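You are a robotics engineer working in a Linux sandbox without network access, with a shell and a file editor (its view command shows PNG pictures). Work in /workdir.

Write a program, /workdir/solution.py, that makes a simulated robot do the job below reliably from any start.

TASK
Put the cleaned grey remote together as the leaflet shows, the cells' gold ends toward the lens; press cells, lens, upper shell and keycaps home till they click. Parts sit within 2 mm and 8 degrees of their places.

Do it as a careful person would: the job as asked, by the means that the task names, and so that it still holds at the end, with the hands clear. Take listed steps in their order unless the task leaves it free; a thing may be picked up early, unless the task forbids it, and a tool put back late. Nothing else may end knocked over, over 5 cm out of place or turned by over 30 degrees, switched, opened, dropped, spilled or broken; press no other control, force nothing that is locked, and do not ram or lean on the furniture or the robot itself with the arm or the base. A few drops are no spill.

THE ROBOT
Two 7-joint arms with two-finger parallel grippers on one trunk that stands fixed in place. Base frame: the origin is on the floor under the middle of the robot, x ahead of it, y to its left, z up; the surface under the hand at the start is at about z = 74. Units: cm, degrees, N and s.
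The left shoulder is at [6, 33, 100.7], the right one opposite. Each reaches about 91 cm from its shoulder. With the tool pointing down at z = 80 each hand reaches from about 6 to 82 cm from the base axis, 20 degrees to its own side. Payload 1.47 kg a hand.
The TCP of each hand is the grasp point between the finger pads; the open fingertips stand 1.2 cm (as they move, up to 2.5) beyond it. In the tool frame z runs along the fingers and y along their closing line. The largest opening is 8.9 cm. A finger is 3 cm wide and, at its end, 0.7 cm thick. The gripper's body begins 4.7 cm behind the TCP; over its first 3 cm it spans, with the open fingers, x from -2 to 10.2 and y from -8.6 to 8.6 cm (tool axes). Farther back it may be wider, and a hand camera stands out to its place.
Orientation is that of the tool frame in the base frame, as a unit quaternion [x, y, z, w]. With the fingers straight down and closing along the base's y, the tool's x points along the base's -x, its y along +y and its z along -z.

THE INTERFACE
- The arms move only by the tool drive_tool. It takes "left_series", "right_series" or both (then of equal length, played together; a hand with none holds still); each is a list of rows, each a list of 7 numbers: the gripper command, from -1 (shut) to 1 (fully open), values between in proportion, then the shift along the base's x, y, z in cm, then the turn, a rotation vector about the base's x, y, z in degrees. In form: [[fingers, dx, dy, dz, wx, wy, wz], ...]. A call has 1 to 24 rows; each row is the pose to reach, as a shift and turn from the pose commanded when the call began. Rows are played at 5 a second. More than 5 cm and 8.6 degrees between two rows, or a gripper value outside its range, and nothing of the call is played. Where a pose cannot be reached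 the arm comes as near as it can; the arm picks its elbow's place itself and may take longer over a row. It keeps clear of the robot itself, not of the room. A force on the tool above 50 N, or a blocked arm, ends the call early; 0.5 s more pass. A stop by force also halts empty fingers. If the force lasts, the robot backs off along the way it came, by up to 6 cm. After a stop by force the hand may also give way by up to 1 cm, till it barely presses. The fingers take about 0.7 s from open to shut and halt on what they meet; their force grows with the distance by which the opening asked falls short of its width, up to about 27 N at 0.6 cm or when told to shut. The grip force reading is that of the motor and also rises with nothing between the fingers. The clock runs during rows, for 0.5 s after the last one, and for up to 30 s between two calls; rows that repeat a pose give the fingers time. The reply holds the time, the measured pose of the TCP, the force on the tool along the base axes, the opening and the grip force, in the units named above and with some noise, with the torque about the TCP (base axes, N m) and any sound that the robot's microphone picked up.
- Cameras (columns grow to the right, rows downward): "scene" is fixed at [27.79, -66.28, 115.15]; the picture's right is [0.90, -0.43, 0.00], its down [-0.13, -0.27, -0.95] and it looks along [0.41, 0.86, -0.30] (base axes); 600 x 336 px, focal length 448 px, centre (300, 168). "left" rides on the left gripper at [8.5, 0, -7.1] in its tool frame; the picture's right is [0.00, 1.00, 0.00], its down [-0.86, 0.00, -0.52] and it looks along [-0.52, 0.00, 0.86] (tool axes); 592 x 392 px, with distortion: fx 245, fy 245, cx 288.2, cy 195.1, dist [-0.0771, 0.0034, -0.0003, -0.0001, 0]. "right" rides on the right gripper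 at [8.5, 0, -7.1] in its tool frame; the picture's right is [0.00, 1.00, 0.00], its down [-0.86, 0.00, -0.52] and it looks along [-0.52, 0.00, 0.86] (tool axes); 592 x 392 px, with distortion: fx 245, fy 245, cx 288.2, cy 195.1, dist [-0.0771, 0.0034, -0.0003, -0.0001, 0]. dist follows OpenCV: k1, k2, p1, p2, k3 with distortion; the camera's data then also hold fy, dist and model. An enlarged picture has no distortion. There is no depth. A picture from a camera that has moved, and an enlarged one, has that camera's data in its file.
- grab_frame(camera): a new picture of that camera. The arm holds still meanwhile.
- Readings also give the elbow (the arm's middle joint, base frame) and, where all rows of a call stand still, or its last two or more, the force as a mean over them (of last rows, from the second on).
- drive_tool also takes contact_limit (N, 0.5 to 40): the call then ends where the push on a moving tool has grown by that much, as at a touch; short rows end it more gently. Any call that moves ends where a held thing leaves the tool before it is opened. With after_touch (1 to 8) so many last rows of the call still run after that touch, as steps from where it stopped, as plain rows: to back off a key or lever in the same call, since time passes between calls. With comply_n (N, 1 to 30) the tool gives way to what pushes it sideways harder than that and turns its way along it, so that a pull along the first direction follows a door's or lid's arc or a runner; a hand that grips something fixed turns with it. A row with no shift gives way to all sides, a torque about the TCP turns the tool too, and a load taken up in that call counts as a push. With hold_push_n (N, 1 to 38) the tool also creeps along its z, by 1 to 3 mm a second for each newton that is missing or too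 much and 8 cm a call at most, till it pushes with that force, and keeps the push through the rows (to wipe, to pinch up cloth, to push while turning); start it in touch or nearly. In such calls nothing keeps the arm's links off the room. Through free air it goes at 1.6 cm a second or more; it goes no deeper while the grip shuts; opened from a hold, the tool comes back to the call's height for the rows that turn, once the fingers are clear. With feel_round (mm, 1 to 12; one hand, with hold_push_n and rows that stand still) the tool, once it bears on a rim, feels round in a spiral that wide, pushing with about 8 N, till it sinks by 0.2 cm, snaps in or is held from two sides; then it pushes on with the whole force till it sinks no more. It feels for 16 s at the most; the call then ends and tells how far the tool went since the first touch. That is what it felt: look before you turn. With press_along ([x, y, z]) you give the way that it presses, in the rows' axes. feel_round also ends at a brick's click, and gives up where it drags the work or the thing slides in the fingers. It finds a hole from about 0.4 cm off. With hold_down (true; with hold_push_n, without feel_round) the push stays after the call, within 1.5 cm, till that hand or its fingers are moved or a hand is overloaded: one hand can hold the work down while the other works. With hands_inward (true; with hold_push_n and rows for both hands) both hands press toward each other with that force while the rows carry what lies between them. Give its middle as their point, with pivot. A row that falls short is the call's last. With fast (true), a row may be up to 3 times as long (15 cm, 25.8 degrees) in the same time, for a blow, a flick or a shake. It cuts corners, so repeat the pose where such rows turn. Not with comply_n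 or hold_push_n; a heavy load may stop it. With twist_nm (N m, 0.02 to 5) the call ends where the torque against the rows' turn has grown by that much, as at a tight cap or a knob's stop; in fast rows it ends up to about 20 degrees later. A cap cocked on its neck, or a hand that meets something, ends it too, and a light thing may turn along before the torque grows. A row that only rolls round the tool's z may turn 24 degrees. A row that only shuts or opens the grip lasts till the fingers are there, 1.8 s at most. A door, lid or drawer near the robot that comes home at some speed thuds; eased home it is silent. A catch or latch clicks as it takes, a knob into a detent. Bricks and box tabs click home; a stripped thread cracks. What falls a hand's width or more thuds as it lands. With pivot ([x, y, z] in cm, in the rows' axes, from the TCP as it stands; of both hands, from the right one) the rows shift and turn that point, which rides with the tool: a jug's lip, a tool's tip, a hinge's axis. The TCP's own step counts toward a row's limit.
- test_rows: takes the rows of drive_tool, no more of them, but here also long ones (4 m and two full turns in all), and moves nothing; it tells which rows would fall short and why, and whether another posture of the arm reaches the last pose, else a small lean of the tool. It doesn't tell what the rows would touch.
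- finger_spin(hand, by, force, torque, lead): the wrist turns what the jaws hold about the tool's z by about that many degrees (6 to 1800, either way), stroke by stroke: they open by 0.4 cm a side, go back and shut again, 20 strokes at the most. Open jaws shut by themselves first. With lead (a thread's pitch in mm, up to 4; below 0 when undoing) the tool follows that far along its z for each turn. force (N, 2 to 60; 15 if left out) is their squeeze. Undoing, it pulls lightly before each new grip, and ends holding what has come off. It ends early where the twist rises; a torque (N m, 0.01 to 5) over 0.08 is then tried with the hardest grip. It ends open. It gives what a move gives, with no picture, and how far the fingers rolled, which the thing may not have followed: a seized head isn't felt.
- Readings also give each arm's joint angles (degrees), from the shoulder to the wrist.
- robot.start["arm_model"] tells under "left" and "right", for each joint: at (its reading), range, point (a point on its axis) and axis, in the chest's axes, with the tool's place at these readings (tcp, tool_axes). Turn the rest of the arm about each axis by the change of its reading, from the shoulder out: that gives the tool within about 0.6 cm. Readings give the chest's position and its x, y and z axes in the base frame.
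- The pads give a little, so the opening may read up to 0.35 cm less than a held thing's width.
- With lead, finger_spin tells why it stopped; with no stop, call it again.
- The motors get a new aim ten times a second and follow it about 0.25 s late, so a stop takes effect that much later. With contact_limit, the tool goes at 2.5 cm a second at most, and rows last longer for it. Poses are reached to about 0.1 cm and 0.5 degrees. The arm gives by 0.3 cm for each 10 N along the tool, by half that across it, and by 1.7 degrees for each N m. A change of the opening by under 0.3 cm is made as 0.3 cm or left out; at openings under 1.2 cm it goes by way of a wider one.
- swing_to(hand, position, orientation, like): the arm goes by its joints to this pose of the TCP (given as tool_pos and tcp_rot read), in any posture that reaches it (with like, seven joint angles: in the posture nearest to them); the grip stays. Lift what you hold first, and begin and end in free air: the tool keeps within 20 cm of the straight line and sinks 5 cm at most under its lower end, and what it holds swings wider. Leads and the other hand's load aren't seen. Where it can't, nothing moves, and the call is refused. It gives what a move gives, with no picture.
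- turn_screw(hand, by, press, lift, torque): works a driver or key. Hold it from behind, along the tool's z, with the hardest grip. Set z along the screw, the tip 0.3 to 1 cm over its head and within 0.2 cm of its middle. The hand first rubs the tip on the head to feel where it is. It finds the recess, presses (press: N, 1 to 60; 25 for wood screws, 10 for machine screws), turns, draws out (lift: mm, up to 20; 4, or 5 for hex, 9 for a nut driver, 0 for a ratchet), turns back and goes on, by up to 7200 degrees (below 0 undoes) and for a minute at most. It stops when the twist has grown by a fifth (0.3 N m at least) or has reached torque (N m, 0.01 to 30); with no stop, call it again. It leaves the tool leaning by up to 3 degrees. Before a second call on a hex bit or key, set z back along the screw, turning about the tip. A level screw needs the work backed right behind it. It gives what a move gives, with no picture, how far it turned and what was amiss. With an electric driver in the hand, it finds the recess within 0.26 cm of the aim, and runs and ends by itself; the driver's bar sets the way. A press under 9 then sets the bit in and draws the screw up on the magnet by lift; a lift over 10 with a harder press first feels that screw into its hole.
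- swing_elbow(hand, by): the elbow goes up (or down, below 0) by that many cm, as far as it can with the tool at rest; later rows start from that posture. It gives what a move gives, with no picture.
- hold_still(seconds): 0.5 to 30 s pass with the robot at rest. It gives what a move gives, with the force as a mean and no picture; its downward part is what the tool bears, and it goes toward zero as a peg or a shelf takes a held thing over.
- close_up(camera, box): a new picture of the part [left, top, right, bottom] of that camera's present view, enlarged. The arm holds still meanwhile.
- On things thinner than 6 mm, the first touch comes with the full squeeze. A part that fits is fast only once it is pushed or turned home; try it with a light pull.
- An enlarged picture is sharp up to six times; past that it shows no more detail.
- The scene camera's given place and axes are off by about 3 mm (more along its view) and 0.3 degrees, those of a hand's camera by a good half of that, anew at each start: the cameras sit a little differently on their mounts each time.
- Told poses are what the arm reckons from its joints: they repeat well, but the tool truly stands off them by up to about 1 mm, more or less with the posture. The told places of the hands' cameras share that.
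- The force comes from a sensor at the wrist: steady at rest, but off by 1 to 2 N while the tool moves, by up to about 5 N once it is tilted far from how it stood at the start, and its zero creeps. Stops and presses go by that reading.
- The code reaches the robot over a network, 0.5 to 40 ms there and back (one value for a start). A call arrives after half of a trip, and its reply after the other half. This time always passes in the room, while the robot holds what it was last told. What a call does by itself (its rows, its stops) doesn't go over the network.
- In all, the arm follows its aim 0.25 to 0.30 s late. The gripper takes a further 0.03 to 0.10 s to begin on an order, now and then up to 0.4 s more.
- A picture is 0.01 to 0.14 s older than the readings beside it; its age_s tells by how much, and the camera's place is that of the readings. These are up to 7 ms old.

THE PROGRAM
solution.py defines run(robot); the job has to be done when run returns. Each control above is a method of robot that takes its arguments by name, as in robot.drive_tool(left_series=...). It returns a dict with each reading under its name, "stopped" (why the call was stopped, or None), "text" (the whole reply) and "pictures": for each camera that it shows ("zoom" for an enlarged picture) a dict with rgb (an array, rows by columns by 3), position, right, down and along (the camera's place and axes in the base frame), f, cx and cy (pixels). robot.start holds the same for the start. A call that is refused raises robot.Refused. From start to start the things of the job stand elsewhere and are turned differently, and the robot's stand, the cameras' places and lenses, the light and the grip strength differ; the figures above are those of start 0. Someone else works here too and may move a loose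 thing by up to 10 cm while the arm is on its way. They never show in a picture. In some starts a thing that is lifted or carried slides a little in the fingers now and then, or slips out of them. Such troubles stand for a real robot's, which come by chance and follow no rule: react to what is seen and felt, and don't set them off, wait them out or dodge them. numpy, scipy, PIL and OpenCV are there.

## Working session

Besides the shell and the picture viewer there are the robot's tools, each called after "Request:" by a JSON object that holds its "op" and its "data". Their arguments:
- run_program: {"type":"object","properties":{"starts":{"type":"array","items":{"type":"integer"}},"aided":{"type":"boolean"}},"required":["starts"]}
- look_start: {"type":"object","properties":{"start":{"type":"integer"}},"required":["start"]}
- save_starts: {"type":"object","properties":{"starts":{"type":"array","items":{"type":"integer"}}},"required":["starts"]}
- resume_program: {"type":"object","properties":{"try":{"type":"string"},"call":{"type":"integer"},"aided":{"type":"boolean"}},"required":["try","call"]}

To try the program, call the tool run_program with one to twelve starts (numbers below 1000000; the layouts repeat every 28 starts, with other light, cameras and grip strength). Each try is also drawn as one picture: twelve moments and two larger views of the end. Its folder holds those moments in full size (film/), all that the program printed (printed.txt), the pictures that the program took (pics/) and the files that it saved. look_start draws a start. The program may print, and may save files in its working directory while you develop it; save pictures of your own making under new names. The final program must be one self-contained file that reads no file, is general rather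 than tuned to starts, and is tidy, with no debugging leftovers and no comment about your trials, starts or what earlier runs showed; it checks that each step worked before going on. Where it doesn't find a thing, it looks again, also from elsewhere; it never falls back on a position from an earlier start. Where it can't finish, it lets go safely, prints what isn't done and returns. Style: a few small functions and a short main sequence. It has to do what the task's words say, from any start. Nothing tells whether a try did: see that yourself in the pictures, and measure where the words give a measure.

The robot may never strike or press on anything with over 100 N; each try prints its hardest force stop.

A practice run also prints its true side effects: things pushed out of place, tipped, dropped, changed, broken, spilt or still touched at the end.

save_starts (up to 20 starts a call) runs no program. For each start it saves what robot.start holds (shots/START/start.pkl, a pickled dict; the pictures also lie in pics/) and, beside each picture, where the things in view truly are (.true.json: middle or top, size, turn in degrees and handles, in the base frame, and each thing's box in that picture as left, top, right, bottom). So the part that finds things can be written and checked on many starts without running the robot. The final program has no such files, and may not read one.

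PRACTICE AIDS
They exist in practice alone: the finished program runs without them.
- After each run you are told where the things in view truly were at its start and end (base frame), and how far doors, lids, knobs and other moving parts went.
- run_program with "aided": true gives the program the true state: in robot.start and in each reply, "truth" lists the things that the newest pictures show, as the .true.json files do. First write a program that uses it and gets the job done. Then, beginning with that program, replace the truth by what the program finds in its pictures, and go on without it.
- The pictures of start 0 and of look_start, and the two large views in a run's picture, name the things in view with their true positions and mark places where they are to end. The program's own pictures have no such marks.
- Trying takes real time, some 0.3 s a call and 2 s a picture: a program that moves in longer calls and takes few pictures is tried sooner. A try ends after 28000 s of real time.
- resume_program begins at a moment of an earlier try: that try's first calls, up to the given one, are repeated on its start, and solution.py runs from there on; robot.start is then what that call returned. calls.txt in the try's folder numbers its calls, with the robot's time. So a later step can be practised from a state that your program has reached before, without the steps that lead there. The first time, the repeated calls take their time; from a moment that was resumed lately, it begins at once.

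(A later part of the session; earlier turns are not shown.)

Request:
{"op": "run_program", "data": {"starts": [1000,1001,1002,1003,1004,1006,1007,1008,1009,1010,1011,1012]}}

```text
start 1000: the program ran to its end; ended at 978 s after 796 calls; force stops 0; side effects: none; picture: runs/030_start1000/film.png
truly, at the start (base frame, cm): green circuit board middle [62.0, 28.0, 75.7], turned -90.0 degrees; cream key mat middle [62.0, 36.0, 75.7], turned -90.0 degrees; black and gold cell middle [72.1, -12.3, 75.4], turned 24.0 degrees; black and gold cell middle [50.9, -20.0, 75.4], turned 75.0 degrees; dark red lens middle [59.3, -19.4, 75.3], turned -144.0 degrees; upper remote shell middle [62.0, 19.8, 75.6], turned -90.0 degrees; round red keycap middle [54.0, -2.5, 75.5], turned -90.0 degrees; round black keycap middle [59.0, -6.5, 75.5], turned -90.0 degrees; long blue keycap middle [68.0, 2.0, 75.5], turned -90.0 degrees; long green keycap middle [65.1, -20.1, 75.5], turned 134.0 degrees; square orange keycap middle [54.0, -11.0, 75.5], turned -90.0 degrees; square yellow keycap middle [59.0, 2.0, 75.5], turned -90.0 degrees; round white keycap middle [54.0, 2.0, 75.5], turned -90.0 degrees; round white keycap middle [63.2, -2.0, 75.5], turned -90.0 degrees; round white keycap middle [59.5, -11.0, 75.5], turned -90.0 degrees; round white keycap middle [72.7, -4.9, 75.5], turned -36.0 degrees
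truly, at the end (base frame, cm): green circuit board middle [62.0, 10.0, 76.5], turned -90.0 degrees; cream key mat middle [61.9, 10.0, 76.7], turned -90.0 degrees; black and gold cell middle [59.0, 11.1, 75.7], turned -90.0 degrees; dark red lens middle [70.4, 10.0, 75.6], turned -89.0 degrees; upper remote shell middle [62.0, 10.0, 76.9], turned -90.0 degrees; round red keycap middle [68.9, 11.4, 77.9], turned -67.0 degrees; round black keycap middle [68.9, 8.6, 77.9], turned -76.0 degrees; long blue keycap middle [65.2, 11.4, 77.9], turned -89.0 degrees; long green keycap middle [65.2, 8.6, 77.9], turned 89.0 degrees; square orange keycap middle [61.1, 11.4, 77.9], turned -90.0 degrees; square yellow keycap middle [61.1, 8.6, 77.9], turned -90.0 degrees; round white keycap middle [58.3, 11.4, 77.9], turned -108.0 degrees; round white keycap middle [55.5, 11.4, 77.9], turned -99.0 degrees; round white keycap middle [55.5, 8.6, 77.9], turned -109.0 degrees; round white keycap middle [58.3, 8.6, 77.9], turned -38.0 degrees; lower remote shell middle [62.0, 10.0, 75.9], turned -90.0 degrees
circuit board: it slipped out of the fingers

start 1001: the program ran to its end; ended at 1000 s after 803 calls; force stops 0; side effects: none; picture: runs/030_start1001/film.png
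truly, at the start (base frame, cm): green circuit board middle [62.0, 33.0, 75.7], turned -90.0 degrees; cream key mat middle [62.0, 41.0, 75.7], turned -90.0 degrees; black and gold cell middle [75.0, -16.1, 75.1], turned -106.0 degrees; black and gold cell middle [60.7, -12.2, 75.4], turned 130.0 degrees; dark red lens middle [64.2, -16.5, 75.0], turned -89.0 degrees; upper remote shell middle [62.0, 24.8, 75.6], turned -90.0 degrees; round red keycap middle [54.0, 2.5, 75.5], turned -90.0 degrees; round black keycap middle [59.0, -1.5, 75.5], turned -90.0 degrees; long blue keycap middle [73.3, 4.8, 75.5], turned -32.0 degrees; long green keycap middle [49.3, -14.4, 75.3], turned -85.0 degrees; square orange keycap middle [54.0, -6.0, 75.5], turned -90.0 degrees; square yellow keycap middle [59.0, 7.0, 75.5], turned -90.0 degrees; round white keycap middle [54.0, 7.0, 75.5], turned -90.0 degrees; round white keycap middle [63.2, 3.0, 75.5], turned -90.0 degrees; round white keycap middle [59.5, -6.0, 75.5], turned -90.0 degrees; round white keycap middle [53.5, -12.9, 75.5], turned -58.0 degrees
truly, at the end (base frame, cm): green circuit board middle [62.0, 15.1, 76.5], turned -90.0 degrees; cream key mat middle [61.9, 15.0, 76.7], turned -91.0 degrees; black and gold cell middle [59.0, 13.9, 75.7], turned -90.0 degrees; black and gold cell middle [59.0, 16.1, 75.7], turned -90.0 degrees; dark red lens middle [70.4, 15.0, 75.6], turned -93.0 degrees; upper remote shell middle [62.0, 15.0, 76.9], turned -90.0 degrees; round red keycap middle [68.9, 16.4, 77.9], turned -77.0 degrees; round black keycap middle [68.9, 13.6, 77.9], turned -78.0 degrees; long blue keycap middle [65.2, 16.4, 77.9], turned -90.0 degrees; long green keycap middle [65.2, 13.6, 77.9], turned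 -90.0 degrees; square orange keycap middle [61.1, 16.4, 77.9], turned -90.0 degrees; square yellow keycap middle [61.1, 13.6, 77.9], turned -90.0 degrees; round white keycap middle [55.5, 16.4, 77.9], turned -72.0 degrees; round white keycap middle [58.3, 13.6, 77.9], turned -74.0 degrees; round white keycap middle [58.3, 16.4, 77.9], turned -75.0 degrees; round white keycap middle [55.5, 13.6, 77.9], turned -22.0 degrees

start 1002: the program ran to its end; ended at 966 s after 767 calls; force stops 0; side effects: none; picture: runs/030_start1002/film.png
truly, at the start (base frame, cm): green circuit board middle [62.0, 13.0, 75.7], turned -90.0 degrees; cream key mat middle [62.0, 21.0, 75.7], turned -90.0 degrees; black and gold cell middle [71.2, -25.6, 75.6], turned -84.0 degrees; black and gold cell middle [70.9, -22.7, 75.4], turned 103.0 degrees; dark red lens middle [71.1, -35.7, 75.3], turned 115.0 degrees; upper remote shell middle [62.0, 4.8, 75.6], turned -90.0 degrees; round red keycap middle [54.0, -17.5, 75.5], turned -90.0 degrees; round black keycap middle [59.0, -21.5, 75.5], turned -90.0 degrees; long blue keycap middle [68.0, -13.0, 75.5], turned -90.0 degrees; long green keycap middle [68.0, -18.6, 75.5], turned 38.0 degrees; square orange keycap middle [54.0, -26.0, 75.5], turned -90.0 degrees; square yellow keycap middle [59.0, -13.0, 75.5], turned -90.0 degrees; round white keycap middle [54.0, -13.0, 75.5], turned -90.0 degrees; round white keycap middle [63.2, -17.0, 75.5], turned -90.0 degrees; round white keycap middle [59.5, -26.0, 75.5], turned -90.0 degrees; round white keycap middle [58.4, -35.0, 75.5], turned 92.0 degrees
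truly, at the end (base frame, cm): green circuit board middle [61.9, -5.0, 76.5], turned -90.0 degrees; cream key mat middle [62.0, -5.0, 76.7], turned -90.0 degrees; black and gold cell middle [59.0, -6.1, 75.7], turned -90.0 degrees; black and gold cell middle [59.0, -3.9, 75.8], turned -90.0 degrees; dark red lens middle [70.4, -5.0, 75.6], turned 90.0 degrees; upper remote shell middle [62.0, -5.0, 76.9], turned -90.0 degrees; round red keycap middle [68.9, -3.6, 77.9], turned -86.0 degrees; round black keycap middle [68.9, -6.4, 77.9], turned -72.0 degrees; long blue keycap middle [65.2, -3.6, 77.9], turned -91.0 degrees; long green keycap middle [65.2, -6.4, 77.9], turned 89.0 degrees; square orange keycap middle [61.1, -3.6, 77.9], turned -90.0 degrees; square yellow keycap middle [61.1, -6.4, 77.9], turned -90.0 degrees; round white keycap middle [55.5, -6.4, 77.9], turned -96.0 degrees; round white keycap middle [58.3, -3.6, 77.9], turned -94.0 degrees; round white keycap middle [58.3, -6.4, 77.9], turned -87.0 degrees; round white keycap middle [55.5, -3.6, 77.9], turned 108.0 degrees
key mat: it slipped out of the fingers

start 1003: the program ran to its end; ended at 992 s after 772 calls; force stops 0; side effects: none; picture: runs/030_start1003/film.png
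truly, at the start (base frame, cm): green circuit board middle [67.0, 18.0, 75.7], turned -90.0 degrees; cream key mat middle [67.0, 26.0, 75.7], turned -90.0 degrees; black and gold cell middle [60.7, -29.3, 75.4], turned 67.0 degrees; black and gold cell middle [72.9, -31.6, 75.2], turned -172.0 degrees; dark red lens middle [69.5, -32.1, 74.4], turned 17.0 degrees; upper remote shell middle [67.0, 9.8, 75.6], turned -90.0 degrees; round red keycap middle [59.0, -12.5, 75.5], turned -90.0 degrees; round black keycap middle [64.0, -16.5, 75.5], turned -90.0 degrees; long blue keycap middle [77.0, -19.7, 75.5], turned -118.0 degrees; long green keycap middle [75.8, -25.1, 75.5], turned 177.0 degrees; square orange keycap middle [59.0, -21.0, 75.5], turned -90.0 degrees; square yellow keycap middle [64.0, -8.0, 75.5], turned -90.0 degrees; round white keycap middle [59.0, -8.0, 75.5], turned -90.0 degrees; round white keycap middle [68.2, -12.0, 75.5], turned -90.0 degrees; round white keycap middle [64.5, -21.0, 75.5], turned -90.0 degrees; round white keycap middle [81.0, -27.4, 74.6], turned -112.0 degrees
truly, at the end (base frame, cm): green circuit board middle [66.9, -0.1, 76.5], turned -90.0 degrees; cream key mat middle [66.9, 0.0, 76.7], turned -90.0 degrees; black and gold cell middle [64.0, 1.1, 75.7], turned -90.0 degrees; black and gold cell middle [64.0, -1.1, 75.7], turned -90.0 degrees; dark red lens middle [75.4, 0.0, 75.6], turned 90.0 degrees; upper remote shell middle [67.0, 0.0, 76.9], turned -90.0 degrees; round red keycap middle [73.9, 1.3, 77.9], turned -58.0 degrees; round black keycap middle [73.9, -1.5, 77.9], turned -77.0 degrees; long blue keycap middle [70.2, 1.4, 77.9], turned -90.0 degrees; long green keycap middle [70.2, -1.4, 77.9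], turned 90.0 degrees; square orange keycap middle [66.1, 1.4, 77.9], turned -90.0 degrees; square yellow keycap middle [66.1, -1.4, 77.9], turned -90.0 degrees; round white keycap middle [60.5, 1.4, 77.9], turned -108.0 degrees; round white keycap middle [63.3, -1.4, 77.9], turned -97.0 degrees; round white keycap middle [63.3, 1.4, 77.9], turned -85.0 degrees; round white keycap middle [60.5, -1.4, 77.9], turned -120.0 degrees

start 1004: the program ran to its end; ended at 976 s after 777 calls; force stops 0; side effects: none; picture: runs/030_start1004/film.png
truly, at the start (base frame, cm): green circuit board middle [67.0, 33.0, 75.7], turned -90.0 degrees; cream key mat middle [67.0, 41.0, 75.7], turned -90.0 degrees; black and gold cell middle [75.3, -15.8, 75.4], turned -114.0 degrees; black and gold cell middle [76.4, -7.1, 75.4], turned 70.0 degrees; dark red lens middle [74.6, -2.1, 75.3], turned 66.0 degrees; upper remote shell middle [67.0, 24.8, 75.6], turned -90.0 degrees; round red keycap middle [59.0, 2.5, 75.5], turned -90.0 degrees; round black keycap middle [64.0, -1.5, 75.5], turned -90.0 degrees; long blue keycap middle [73.0, 7.0, 75.5], turned -90.0 degrees; long green keycap middle [68.1, -12.3, 75.5], turned -11.0 degrees; square orange keycap middle [59.0, -6.0, 75.5], turned -90.0 degrees; square yellow keycap middle [64.0, 7.0, 75.5], turned -90.0 degrees; round white keycap middle [59.0, 7.0, 75.5], turned -90.0 degrees; round white keycap middle [68.2, 3.0, 75.5], turned -90.0 degrees; round white keycap middle [64.5, -6.0, 75.5], turned -90.0 degrees; round white keycap middle [55.2, -14.9, 75.5], turned -50.0 degrees
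truly, at the end (base frame, cm): green circuit board middle [66.9, 15.0, 76.5], turned -90.0 degrees; cream key mat middle [66.9, 15.0, 76.7], turned -90.0 degrees; dark red lens middle [75.4, 15.0, 75.6], turned 92.0 degrees; upper remote shell middle [67.0, 15.0, 76.9], turned -90.0 degrees; round red keycap middle [73.9, 16.4, 77.9], turned -70.0 degrees; round black keycap middle [73.9, 13.6, 77.9], turned -72.0 degrees; long blue keycap middle [70.2, 16.4, 77.9], turned -90.0 degrees; long green keycap middle [70.2, 13.6, 77.9], turned -90.0 degrees; square orange keycap middle [66.1, 16.4, 77.9], turned -90.0 degrees; square yellow keycap middle [66.1, 13.6, 77.9], turned -90.0 degrees; round white keycap middle [60.5, 16.5, 77.9], turned -86.0 degrees; round white keycap middle [63.3, 16.4, 77.9], turned -84.0 degrees; round white keycap middle [63.3, 13.6, 77.9], turned -77.0 degrees; round white keycap middle [60.5, 13.7, 77.9], turned -28.0 degrees

start 1006: the program ran to its end; ended at 1024 s after 835 calls; force stops 0; side effects: none; picture: runs/030_start1006/film.png
truly, at the start (base frame, cm): green circuit board middle [57.0, 23.0, 75.7], turned -90.0 degrees; cream key mat middle [57.0, 31.0, 75.7], turned -90.0 degrees; black and gold cell middle [64.4, -11.7, 75.4], turned -93.0 degrees; black and gold cell middle [63.2, -24.5, 75.4], turned -112.0 degrees; dark red lens middle [58.1, -24.2, 75.3], turned -39.0 degrees; upper remote shell middle [57.0, 14.8, 75.6], turned -90.0 degrees; round red keycap middle [49.0, -7.5, 75.5], turned -90.0 degrees; round black keycap middle [54.0, -11.5, 75.5], turned -90.0 degrees; long blue keycap middle [61.9, -7.0, 75.5], turned -165.0 degrees; long green keycap middle [68.4, 3.9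, 75.5], turned -170.0 degrees; square orange keycap middle [49.0, -16.0, 75.5], turned -90.0 degrees; square yellow keycap middle [54.0, -3.0, 75.5], turned -90.0 degrees; round white keycap middle [49.0, -3.0, 75.5], turned -90.0 degrees; round white keycap middle [58.2, -7.0, 75.5], turned -90.0 degrees; round white keycap middle [54.5, -16.0, 75.5], turned -90.0 degrees; round white keycap middle [61.6, -17.1, 75.8], turned -22.0 degrees
truly, at the end (base frame, cm): green circuit board middle [57.0, 5.0, 76.5], turned -90.0 degrees; cream key mat middle [57.0, 5.0, 76.7], turned -90.0 degrees; black and gold cell middle [54.0, 6.1, 75.7], turned -90.0 degrees; black and gold cell middle [54.0, 3.9, 75.7], turned 89.0 degrees; dark red lens middle [65.4, 5.0, 75.6], turned -90.0 degrees; upper remote shell middle [57.0, 5.0, 76.9], turned -90.0 degrees; round red keycap middle [63.9, 6.4, 77.9], turned -61.0 degrees; round black keycap middle [63.9, 3.6, 77.9], turned -84.0 degrees; long blue keycap middle [60.2, 6.4, 77.9], turned -90.0 degrees; long green keycap middle [60.2, 3.6, 77.9], turned 90.0 degrees; square orange keycap middle [56.1, 6.4, 77.9], turned 0.0 degrees; square yellow keycap middle [56.1, 3.6, 77.9], turned -90.0 degrees; round white keycap middle [50.5, 3.6, 77.9], turned -109.0 degrees; round white keycap middle [53.3, 6.4, 77.9], turned -64.0 degrees; round white keycap middle [53.3, 3.6, 77.9], turned -53.0 degrees; round white keycap middle [50.5, 6.4, 77.9], turned -24.0 degrees
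white keycap: the fingers missed it

start 1007: the program ran to its end; ended at 1129 s after 896 calls; force stops 0; side effects: none; picture: runs/030_start1007/film.png
truly, at the start (base frame, cm): green circuit board middle [62.0, 23.0, 75.7], turned -90.0 degrees; cream key mat middle [62.0, 31.0, 75.7], turned -90.0 degrees; black and gold cell middle [72.0, -16.7, 75.4], turned 61.0 degrees; black and gold cell middle [74.9, -22.9, 75.1], turned -72.0 degrees; dark red lens middle [53.4, -25.5, 75.3], turned 49.0 degrees; upper remote shell middle [62.0, 14.8, 75.6], turned -90.0 degrees; round red keycap middle [54.0, -7.5, 75.5], turned -90.0 degrees; round black keycap middle [59.0, -11.5, 75.5], turned -90.0 degrees; long blue keycap middle [67.3, -6.4, 75.5], turned 166.0 degrees; long green keycap middle [72.6, -3.7, 75.5], turned -178.0 degrees; square orange keycap middle [54.0, -16.0, 75.5], turned -90.0 degrees; square yellow keycap middle [59.0, -3.0, 75.5], turned -90.0 degrees; round white keycap middle [54.0, -3.0, 75.5], turned -90.0 degrees; round white keycap middle [63.2, -7.0, 75.5], turned -90.0 degrees; round white keycap middle [59.5, -16.0, 75.5], turned -90.0 degrees; round white keycap middle [63.4, -21.1, 75.5], turned 136.0 degrees
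truly, at the end (base frame, cm): green circuit board middle [61.9, 5.0, 76.5], turned -90.0 degrees; cream key mat middle [61.9, 5.0, 76.7], turned -90.0 degrees; black and gold cell middle [59.0, 6.1, 75.7], turned -90.0 degrees; black and gold cell middle [59.0, 3.9, 75.7], turned -90.0 degrees; dark red lens middle [70.4, 5.0, 75.6], turned -87.0 degrees; upper remote shell middle [62.0, 5.0, 76.9], turned -90.0 degrees; round red keycap middle [68.9, 6.4, 77.9], turned -68.0 degrees; round black keycap middle [68.9, 3.6, 77.9], turned -90.0 degrees; long blue keycap middle [65.2, 6.4, 77.9], turned 90.0 degrees; long green keycap middle [65.2, 3.6, 77.9], turned -90.0 degrees; square orange keycap middle [61.1, 6.4, 77.9], turned -90.0 degrees; square yellow keycap middle [61.1, 3.6, 77.9], turned -90.0 degrees; round white keycap middle [55.5, 6.4, 77.9], turned -106.0 degrees; round white keycap middle [58.3, 6.4, 77.9], turned -95.0 degrees; round white keycap middle [58.3, 3.6, 77.9], turned -89.0 degrees; round white keycap middle [55.5, 3.6, 77.9], turned 131.0 degrees
lens: it slipped out of the fingers
key mat: it slipped out of the fingers

start 1008: the program ran to its end; ended at 1089 s after 846 calls; force stops 0; side effects: none; picture: runs/030_start1008/film.png
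truly, at the start (base frame, cm): green circuit board middle [67.0, 28.0, 75.7], turned -90.0 degrees; cream key mat middle [67.0, 36.0, 75.7], turned -90.0 degrees; black and gold cell middle [80.1, -18.5, 75.1], turned -95.0 degrees; black and gold cell middle [75.2, -15.3, 75.4], turned 76.0 degrees; dark red lens middle [76.6, -21.9, 74.4], turned -167.0 degrees; upper remote shell middle [67.0, 19.8, 75.6], turned -90.0 degrees; round red keycap middle [59.0, -2.5, 75.5], turned -90.0 degrees; round black keycap middle [64.0, -6.5, 75.5], turned -90.0 degrees; long blue keycap middle [78.4, 13.0, 75.5], turned -169.0 degrees; long green keycap middle [66.8, -19.0, 75.5], turned 36.0 degrees; square orange keycap middle [59.0, -11.0, 75.5], turned -90.0 degrees; square yellow keycap middle [64.0, 2.0, 75.5], turned -90.0 degrees; round white keycap middle [59.0, 2.0, 75.5], turned -90.0 degrees; round white keycap middle [68.2, -2.0, 75.5], turned -90.0 degrees; round white keycap middle [64.5, -11.0, 75.5], turned -90.0 degrees; round white keycap middle [71.3, -2.9, 75.5], turned -84.0 degrees
truly, at the end (base frame, cm): green circuit board middle [66.9, 10.0, 76.5], turned -90.0 degrees; cream key mat middle [66.9, 9.9, 76.7], turned -90.0 degrees; black and gold cell middle [64.0, 8.9, 75.7], turned -91.0 degrees; black and gold cell middle [64.0, 11.1, 75.7], turned -90.0 degrees; dark red lens middle [75.4, 10.0, 75.6], turned -90.0 degrees; upper remote shell middle [67.0, 10.0, 76.9], turned -90.0 degrees; round red keycap middle [73.9, 11.4, 77.9], turned -67.0 degrees; round black keycap middle [73.9, 8.6, 77.9], turned -73.0 degrees; long blue keycap middle [70.2, 11.4, 77.9], turned 90.0 degrees; long green keycap middle [70.2, 8.6, 77.9], turned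 90.0 degrees; square orange keycap middle [66.1, 11.4, 77.9], turned -88.0 degrees; square yellow keycap middle [66.1, 8.6, 77.9], turned -90.0 degrees; round white keycap middle [60.5, 11.4, 77.9], turned -70.0 degrees; round white keycap middle [63.3, 8.6, 77.9], turned -74.0 degrees; round white keycap middle [60.5, 8.6, 77.9], turned -90.0 degrees; round white keycap middle [63.3, 11.4, 77.9], turned -84.0 degrees
cell: it no longer lies where it was
lens: it does not click home

start 1009: the program ran to its end; ended at 4019 s after 3184 calls; force stops 0; side effects: none; picture: runs/030_start1009/film.png
truly, at the start (base frame, cm): green circuit board middle [57.0, 13.0, 75.7], turned -90.0 degrees; cream key mat middle [57.0, 21.0, 75.7], turned -90.0 degrees; black and gold cell middle [59.1, -35.0, 75.4], turned -95.0 degrees; black and gold cell middle [69.7, -37.0, 74.5], turned 132.0 degrees; dark red lens middle [61.4, -31.3, 75.6], turned -76.0 degrees; upper remote shell middle [57.0, 4.8, 75.6], turned -90.0 degrees; round red keycap middle [49.0, -17.5, 75.5], turned -90.0 degrees; round black keycap middle [54.0, -21.5, 75.5], turned -90.0 degrees; long blue keycap middle [68.1, -31.9, 75.5], turned -36.0 degrees; long green keycap middle [50.4, -34.5, 75.5], turned -77.0 degrees; square orange keycap middle [49.0, -26.0, 75.5], turned -90.0 degrees; square yellow keycap middle [54.0, -13.0, 75.5], turned -90.0 degrees; round white keycap middle [49.0, -13.0, 75.5], turned -90.0 degrees; round white keycap middle [58.2, -17.0, 75.5], turned -90.0 degrees; round white keycap middle [54.5, -26.0, 75.5], turned -90.0 degrees; round white keycap middle [67.3, -13.7, 75.5], turned 152.0 degrees
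truly, at the end (base frame, cm): green circuit board middle [57.0, -6.2, 77.0], turned -90.0 degrees; cream key mat middle [57.0, -6.1, 77.2], turned -90.0 degrees; black and gold cell middle [54.0, -5.3, 76.0], turned -90.0 degrees; black and gold cell middle [54.0, -7.4, 76.4], turned 90.0 degrees; dark red lens middle [65.4, -6.4, 76.2], turned 90.0 degrees; upper remote shell middle [57.0, -6.2, 77.4], turned -90.0 degrees; round red keycap middle [63.9, -4.6, 78.1], turned -57.0 degrees; round black keycap middle [63.9, -7.3, 78.6], turned 96.0 degrees; long blue keycap middle [60.2, -4.6, 78.1], turned 90.0 degrees; long green keycap middle [60.2, -7.3, 78.6], turned 91.0 degrees; square orange keycap middle [44.0, -17.9, 74.7], turned 135.0 degrees; square yellow keycap middle [56.1, -7.3, 78.6], turned -90.0 degrees; round white keycap middle [49.0, -13.0, 75.5], turned -90.0 degrees; round white keycap middle [58.2, -17.0, 75.5], turned -90.0 degrees; round white keycap middle [54.5, -26.0, 75.5], turned -90.0 degrees; round white keycap middle [67.3, -13.7, 75.5], turned 152.0 degrees
cell: the fingers met something on their way down
cell: the fingers met something on their way down
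cell: its seat is not to be made out
cell: it does not go into its seat
cell: it does not go into its seat
cell: it does not go into its seat
cell: it does not go into its seat
cell: it does not go into its seat
cell: it no longer lies where it was
cell: it does not go into its seat
cell: the fingers met something on their way down
cell: it does not go into its seat
cell: it does not go into its seat
cell: it does not go into its seat
lens: it no longer lies where it was
lens: it does not go into its seat
lens: it does not go into its seat
lens: it no longer lies where it was
upper shell: it does not click home
black keycap: its seat is not to be made out
black keycap: its seat is not to be made out
black keycap: it does not go into its seat
green keycap: its seat is not to be made out
green keycap: its seat is not to be made out
green keycap: its seat is not to be made out
green keycap: its seat is not to be made out
green keycap: it does not go into its seat
green keycap: its seat is not to be made out
green keycap: its seat is not to be made out
green keycap: it does not go into its seat
green keycap: it does not go into its seat
blue keycap: it no longer lies where it was
blue keycap: it does not go into its seat
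blue keycap: it does not go into its seat
orange keycap: it does not go into its seat
orange keycap: it does not go into its seat
orange keycap: it does not go into its seat
orange keycap: it does not go into its seat
orange keycap: it does not go into its seat
orange keycap: it does not go into its seat
orange keycap: its seat is not to be made out
orange keycap: its seat is not to be made out
orange keycap: its seat is not to be made out
orange keycap: its seat is not to be made out
the orange keycap cannot be fitted; not done: orange keycap, white keycap, white keycap, white keycap, white keycap

start 1010: the program ran to its end; ended at 1066 s after 849 calls; force stops 0; side effects: none; picture: runs/030_start1010/film.png
truly, at the start (base frame, cm): green circuit board middle [67.0, 28.0, 75.7], turned -90.0 degrees; cream key mat middle [67.0, 36.0, 75.7], turned -90.0 degrees; black and gold cell middle [72.0, -8.6, 75.4], turned -32.0 degrees; black and gold cell middle [78.4, -1.0, 75.4], turned -107.0 degrees; dark red lens middle [55.3, -20.1, 75.3], turned 114.0 degrees; upper remote shell middle [67.0, 19.8, 75.6], turned -90.0 degrees; round red keycap middle [59.0, -2.5, 75.5], turned -90.0 degrees; round black keycap middle [64.0, -6.5, 75.5], turned -90.0 degrees; long blue keycap middle [72.7, -1.0, 75.5], turned -71.0 degrees; long green keycap middle [69.8, -23.8, 74.6], turned 106.0 degrees; square orange keycap middle [59.0, -11.0, 75.5], turned -90.0 degrees; square yellow keycap middle [64.0, 2.0, 75.5], turned -90.0 degrees; round white keycap middle [59.0, 2.0, 75.5], turned -90.0 degrees; round white keycap middle [68.2, -2.0, 75.5], turned -90.0 degrees; round white keycap middle [64.5, -11.0, 75.5], turned -90.0 degrees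; round white keycap middle [75.4, -22.8, 74.8], turned -9.0 degrees
truly, at the end (base frame, cm): green circuit board middle [67.0, 10.0, 76.5], turned -91.0 degrees; cream key mat middle [67.0, 10.0, 76.7], turned -90.0 degrees; black and gold cell middle [64.0, 11.1, 75.7], turned -90.0 degrees; dark red lens middle [75.4, 10.0, 75.6], turned 90.0 degrees; upper remote shell middle [67.0, 10.0, 76.9], turned -90.0 degrees; round red keycap middle [73.9, 11.4, 77.9], turned -76.0 degrees; round black keycap middle [73.9, 8.6, 77.9], turned -79.0 degrees; long blue keycap middle [70.2, 11.4, 77.9], turned -91.0 degrees; long green keycap middle [70.2, 8.6, 77.9], turned 90.0 degrees; square orange keycap middle [66.1, 11.4, 77.9], turned -90.0 degrees; square yellow keycap middle [66.1, 8.6, 77.9], turned -90.0 degrees; round white keycap middle [63.3, 8.6, 77.9], turned -70.0 degrees; round white keycap middle [63.3, 11.4, 77.9], turned -82.0 degrees; round white keycap middle [60.5, 11.4, 77.9], turned -71.0 degrees; round white keycap middle [60.5, 8.6, 77.9], turned 90.0 degrees; lower remote shell middle [67.0, 10.0, 75.9], turned -90.0 degrees

start 1011: the program ran to its end; ended at 798 s after 649 calls; force stops 0; side effects: none; picture: runs/030_start1011/film.png
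truly, at the start (base frame, cm): green circuit board middle [57.0, 33.0, 75.7], turned -90.0 degrees; cream key mat middle [57.0, 41.0, 75.7], turned -90.0 degrees; black and gold cell middle [65.0, -10.1, 75.4], turned -83.0 degrees; black and gold cell middle [63.4, -12.4, 75.4], turned -118.0 degrees; dark red lens middle [64.4, -17.9, 74.4], turned 170.0 degrees; upper remote shell middle [57.0, 24.8, 75.6], turned -90.0 degrees; round red keycap middle [49.0, 2.5, 75.5], turned -90.0 degrees; round black keycap middle [54.0, -1.5, 75.5], turned -90.0 degrees; long blue keycap middle [67.7, 7.6, 75.5], turned 65.0 degrees; long green keycap middle [70.8, -15.1, 74.7], turned 61.0 degrees; square orange keycap middle [49.0, -6.0, 75.5], turned -90.0 degrees; square yellow keycap middle [54.0, 7.0, 75.5], turned -90.0 degrees; round white keycap middle [49.0, 7.0, 75.5], turned -90.0 degrees; round white keycap middle [58.2, 3.0, 75.5], turned -90.0 degrees; round white keycap middle [54.5, -6.0, 75.5], turned -90.0 degrees; round white keycap middle [63.2, -2.5, 75.5], turned 79.0 degrees
truly, at the end (base frame, cm): green circuit board middle [57.0, 15.1, 76.5], turned -90.0 degrees; cream key mat middle [57.0, 15.0, 76.7], turned -90.0 degrees; black and gold cell middle [54.0, 13.9, 75.7], turned -90.0 degrees; dark red lens middle [65.4, 15.0, 75.6], turned -90.0 degrees; upper remote shell middle [57.0, 15.0, 76.9], turned -90.0 degrees; round red keycap middle [63.9, 16.4, 77.9], turned -75.0 degrees; round black keycap middle [63.9, 13.6, 77.9], turned -76.0 degrees; long blue keycap middle [67.7, 7.6, 75.5], turned 65.0 degrees; long green keycap middle [32.4, 20.2, 74.6], turned 61.0 degrees; square orange keycap middle [49.0, -6.0, 75.5], turned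 -90.0 degrees; square yellow keycap middle [54.0, 7.0, 75.5], turned -90.0 degrees; round white keycap middle [49.0, 7.0, 75.5], turned -90.0 degrees; round white keycap middle [58.2, 3.0, 75.5], turned -90.0 degrees; round white keycap middle [54.5, -6.0, 75.5], turned -90.0 degrees; round white keycap middle [63.2, -2.5, 75.5], turned 79.0 degrees; lower remote shell middle [57.0, 15.0, 75.9], turned -90.0 degrees
circuit board: it slipped out of the fingers
green keycap: it no longer lies where it was
a part is nowhere to be seen; not done: green keycap, blue keycap, yellow keycap, orange keycap, white keycap, white keycap, white keycap, white keycap

start 1012: the program ran to its end; ended at 1191 s after 955 calls; force stops 0; side effects: none; picture: runs/030_start1012/film.png
truly, at the start (base frame, cm): green circuit board middle [67.0, 23.0, 75.7], turned -90.0 degrees; cream key mat middle [67.0, 31.0, 75.7], turned -90.0 degrees; black and gold cell middle [55.8, -27.9, 74.5], turned 55.0 degrees; black and gold cell middle [77.6, -20.0, 75.4], turned -59.0 degrees; dark red lens middle [67.8, -22.8, 75.3], turned 128.0 degrees; upper remote shell middle [67.0, 14.8, 75.6], turned -90.0 degrees; round red keycap middle [59.0, -7.5, 75.5], turned -90.0 degrees; round black keycap middle [64.0, -11.5, 75.5], turned -90.0 degrees; long blue keycap middle [72.7, -20.9, 75.5], turned 21.0 degrees; long green keycap middle [78.8, -24.8, 75.5], turned 154.0 degrees; square orange keycap middle [59.0, -16.0, 75.5], turned -90.0 degrees; square yellow keycap middle [64.0, -3.0, 75.5], turned -90.0 degrees; round white keycap middle [59.0, -3.0, 75.5], turned -90.0 degrees; round white keycap middle [68.2, -7.0, 75.5], turned -90.0 degrees; round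 white keycap middle [64.5, -16.0, 75.5], turned -90.0 degrees; round white keycap middle [61.1, -23.6, 75.5], turned 65.0 degrees
truly, at the end (base frame, cm): green circuit board middle [66.9, 5.0, 76.5], turned -90.0 degrees; cream key mat middle [66.9, 4.9, 76.7], turned -90.0 degrees; black and gold cell middle [64.0, 3.9, 75.7], turned 90.0 degrees; dark red lens middle [75.4, 5.0, 75.6], turned 90.0 degrees; upper remote shell middle [67.0, 5.0, 76.9], turned -90.0 degrees; round red keycap middle [73.9, 6.4, 77.9], turned -71.0 degrees; round black keycap middle [73.9, 3.6, 77.9], turned -81.0 degrees; long blue keycap middle [70.2, 6.4, 77.9], turned 90.0 degrees; long green keycap middle [70.2, 3.6, 77.9], turned 90.0 degrees; square orange keycap middle [66.1, 6.4, 77.9], turned -91.0 degrees; square yellow keycap middle [66.1, 3.6, 77.9], turned -90.0 degrees; round white keycap middle [60.5, 6.4, 77.9], turned -110.0 degrees; round white keycap middle [63.3, 6.4, 77.9], turned -84.0 degrees; round white keycap middle [63.3, 3.6, 77.9], turned -96.0 degrees; round white keycap middle [60.5, 3.6, 77.9], turned 75.0 degrees
circuit board: the fingers missed it
circuit board: the fingers missed it
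key mat: it does not go into its seat
key mat: it slipped out of the fingers
```

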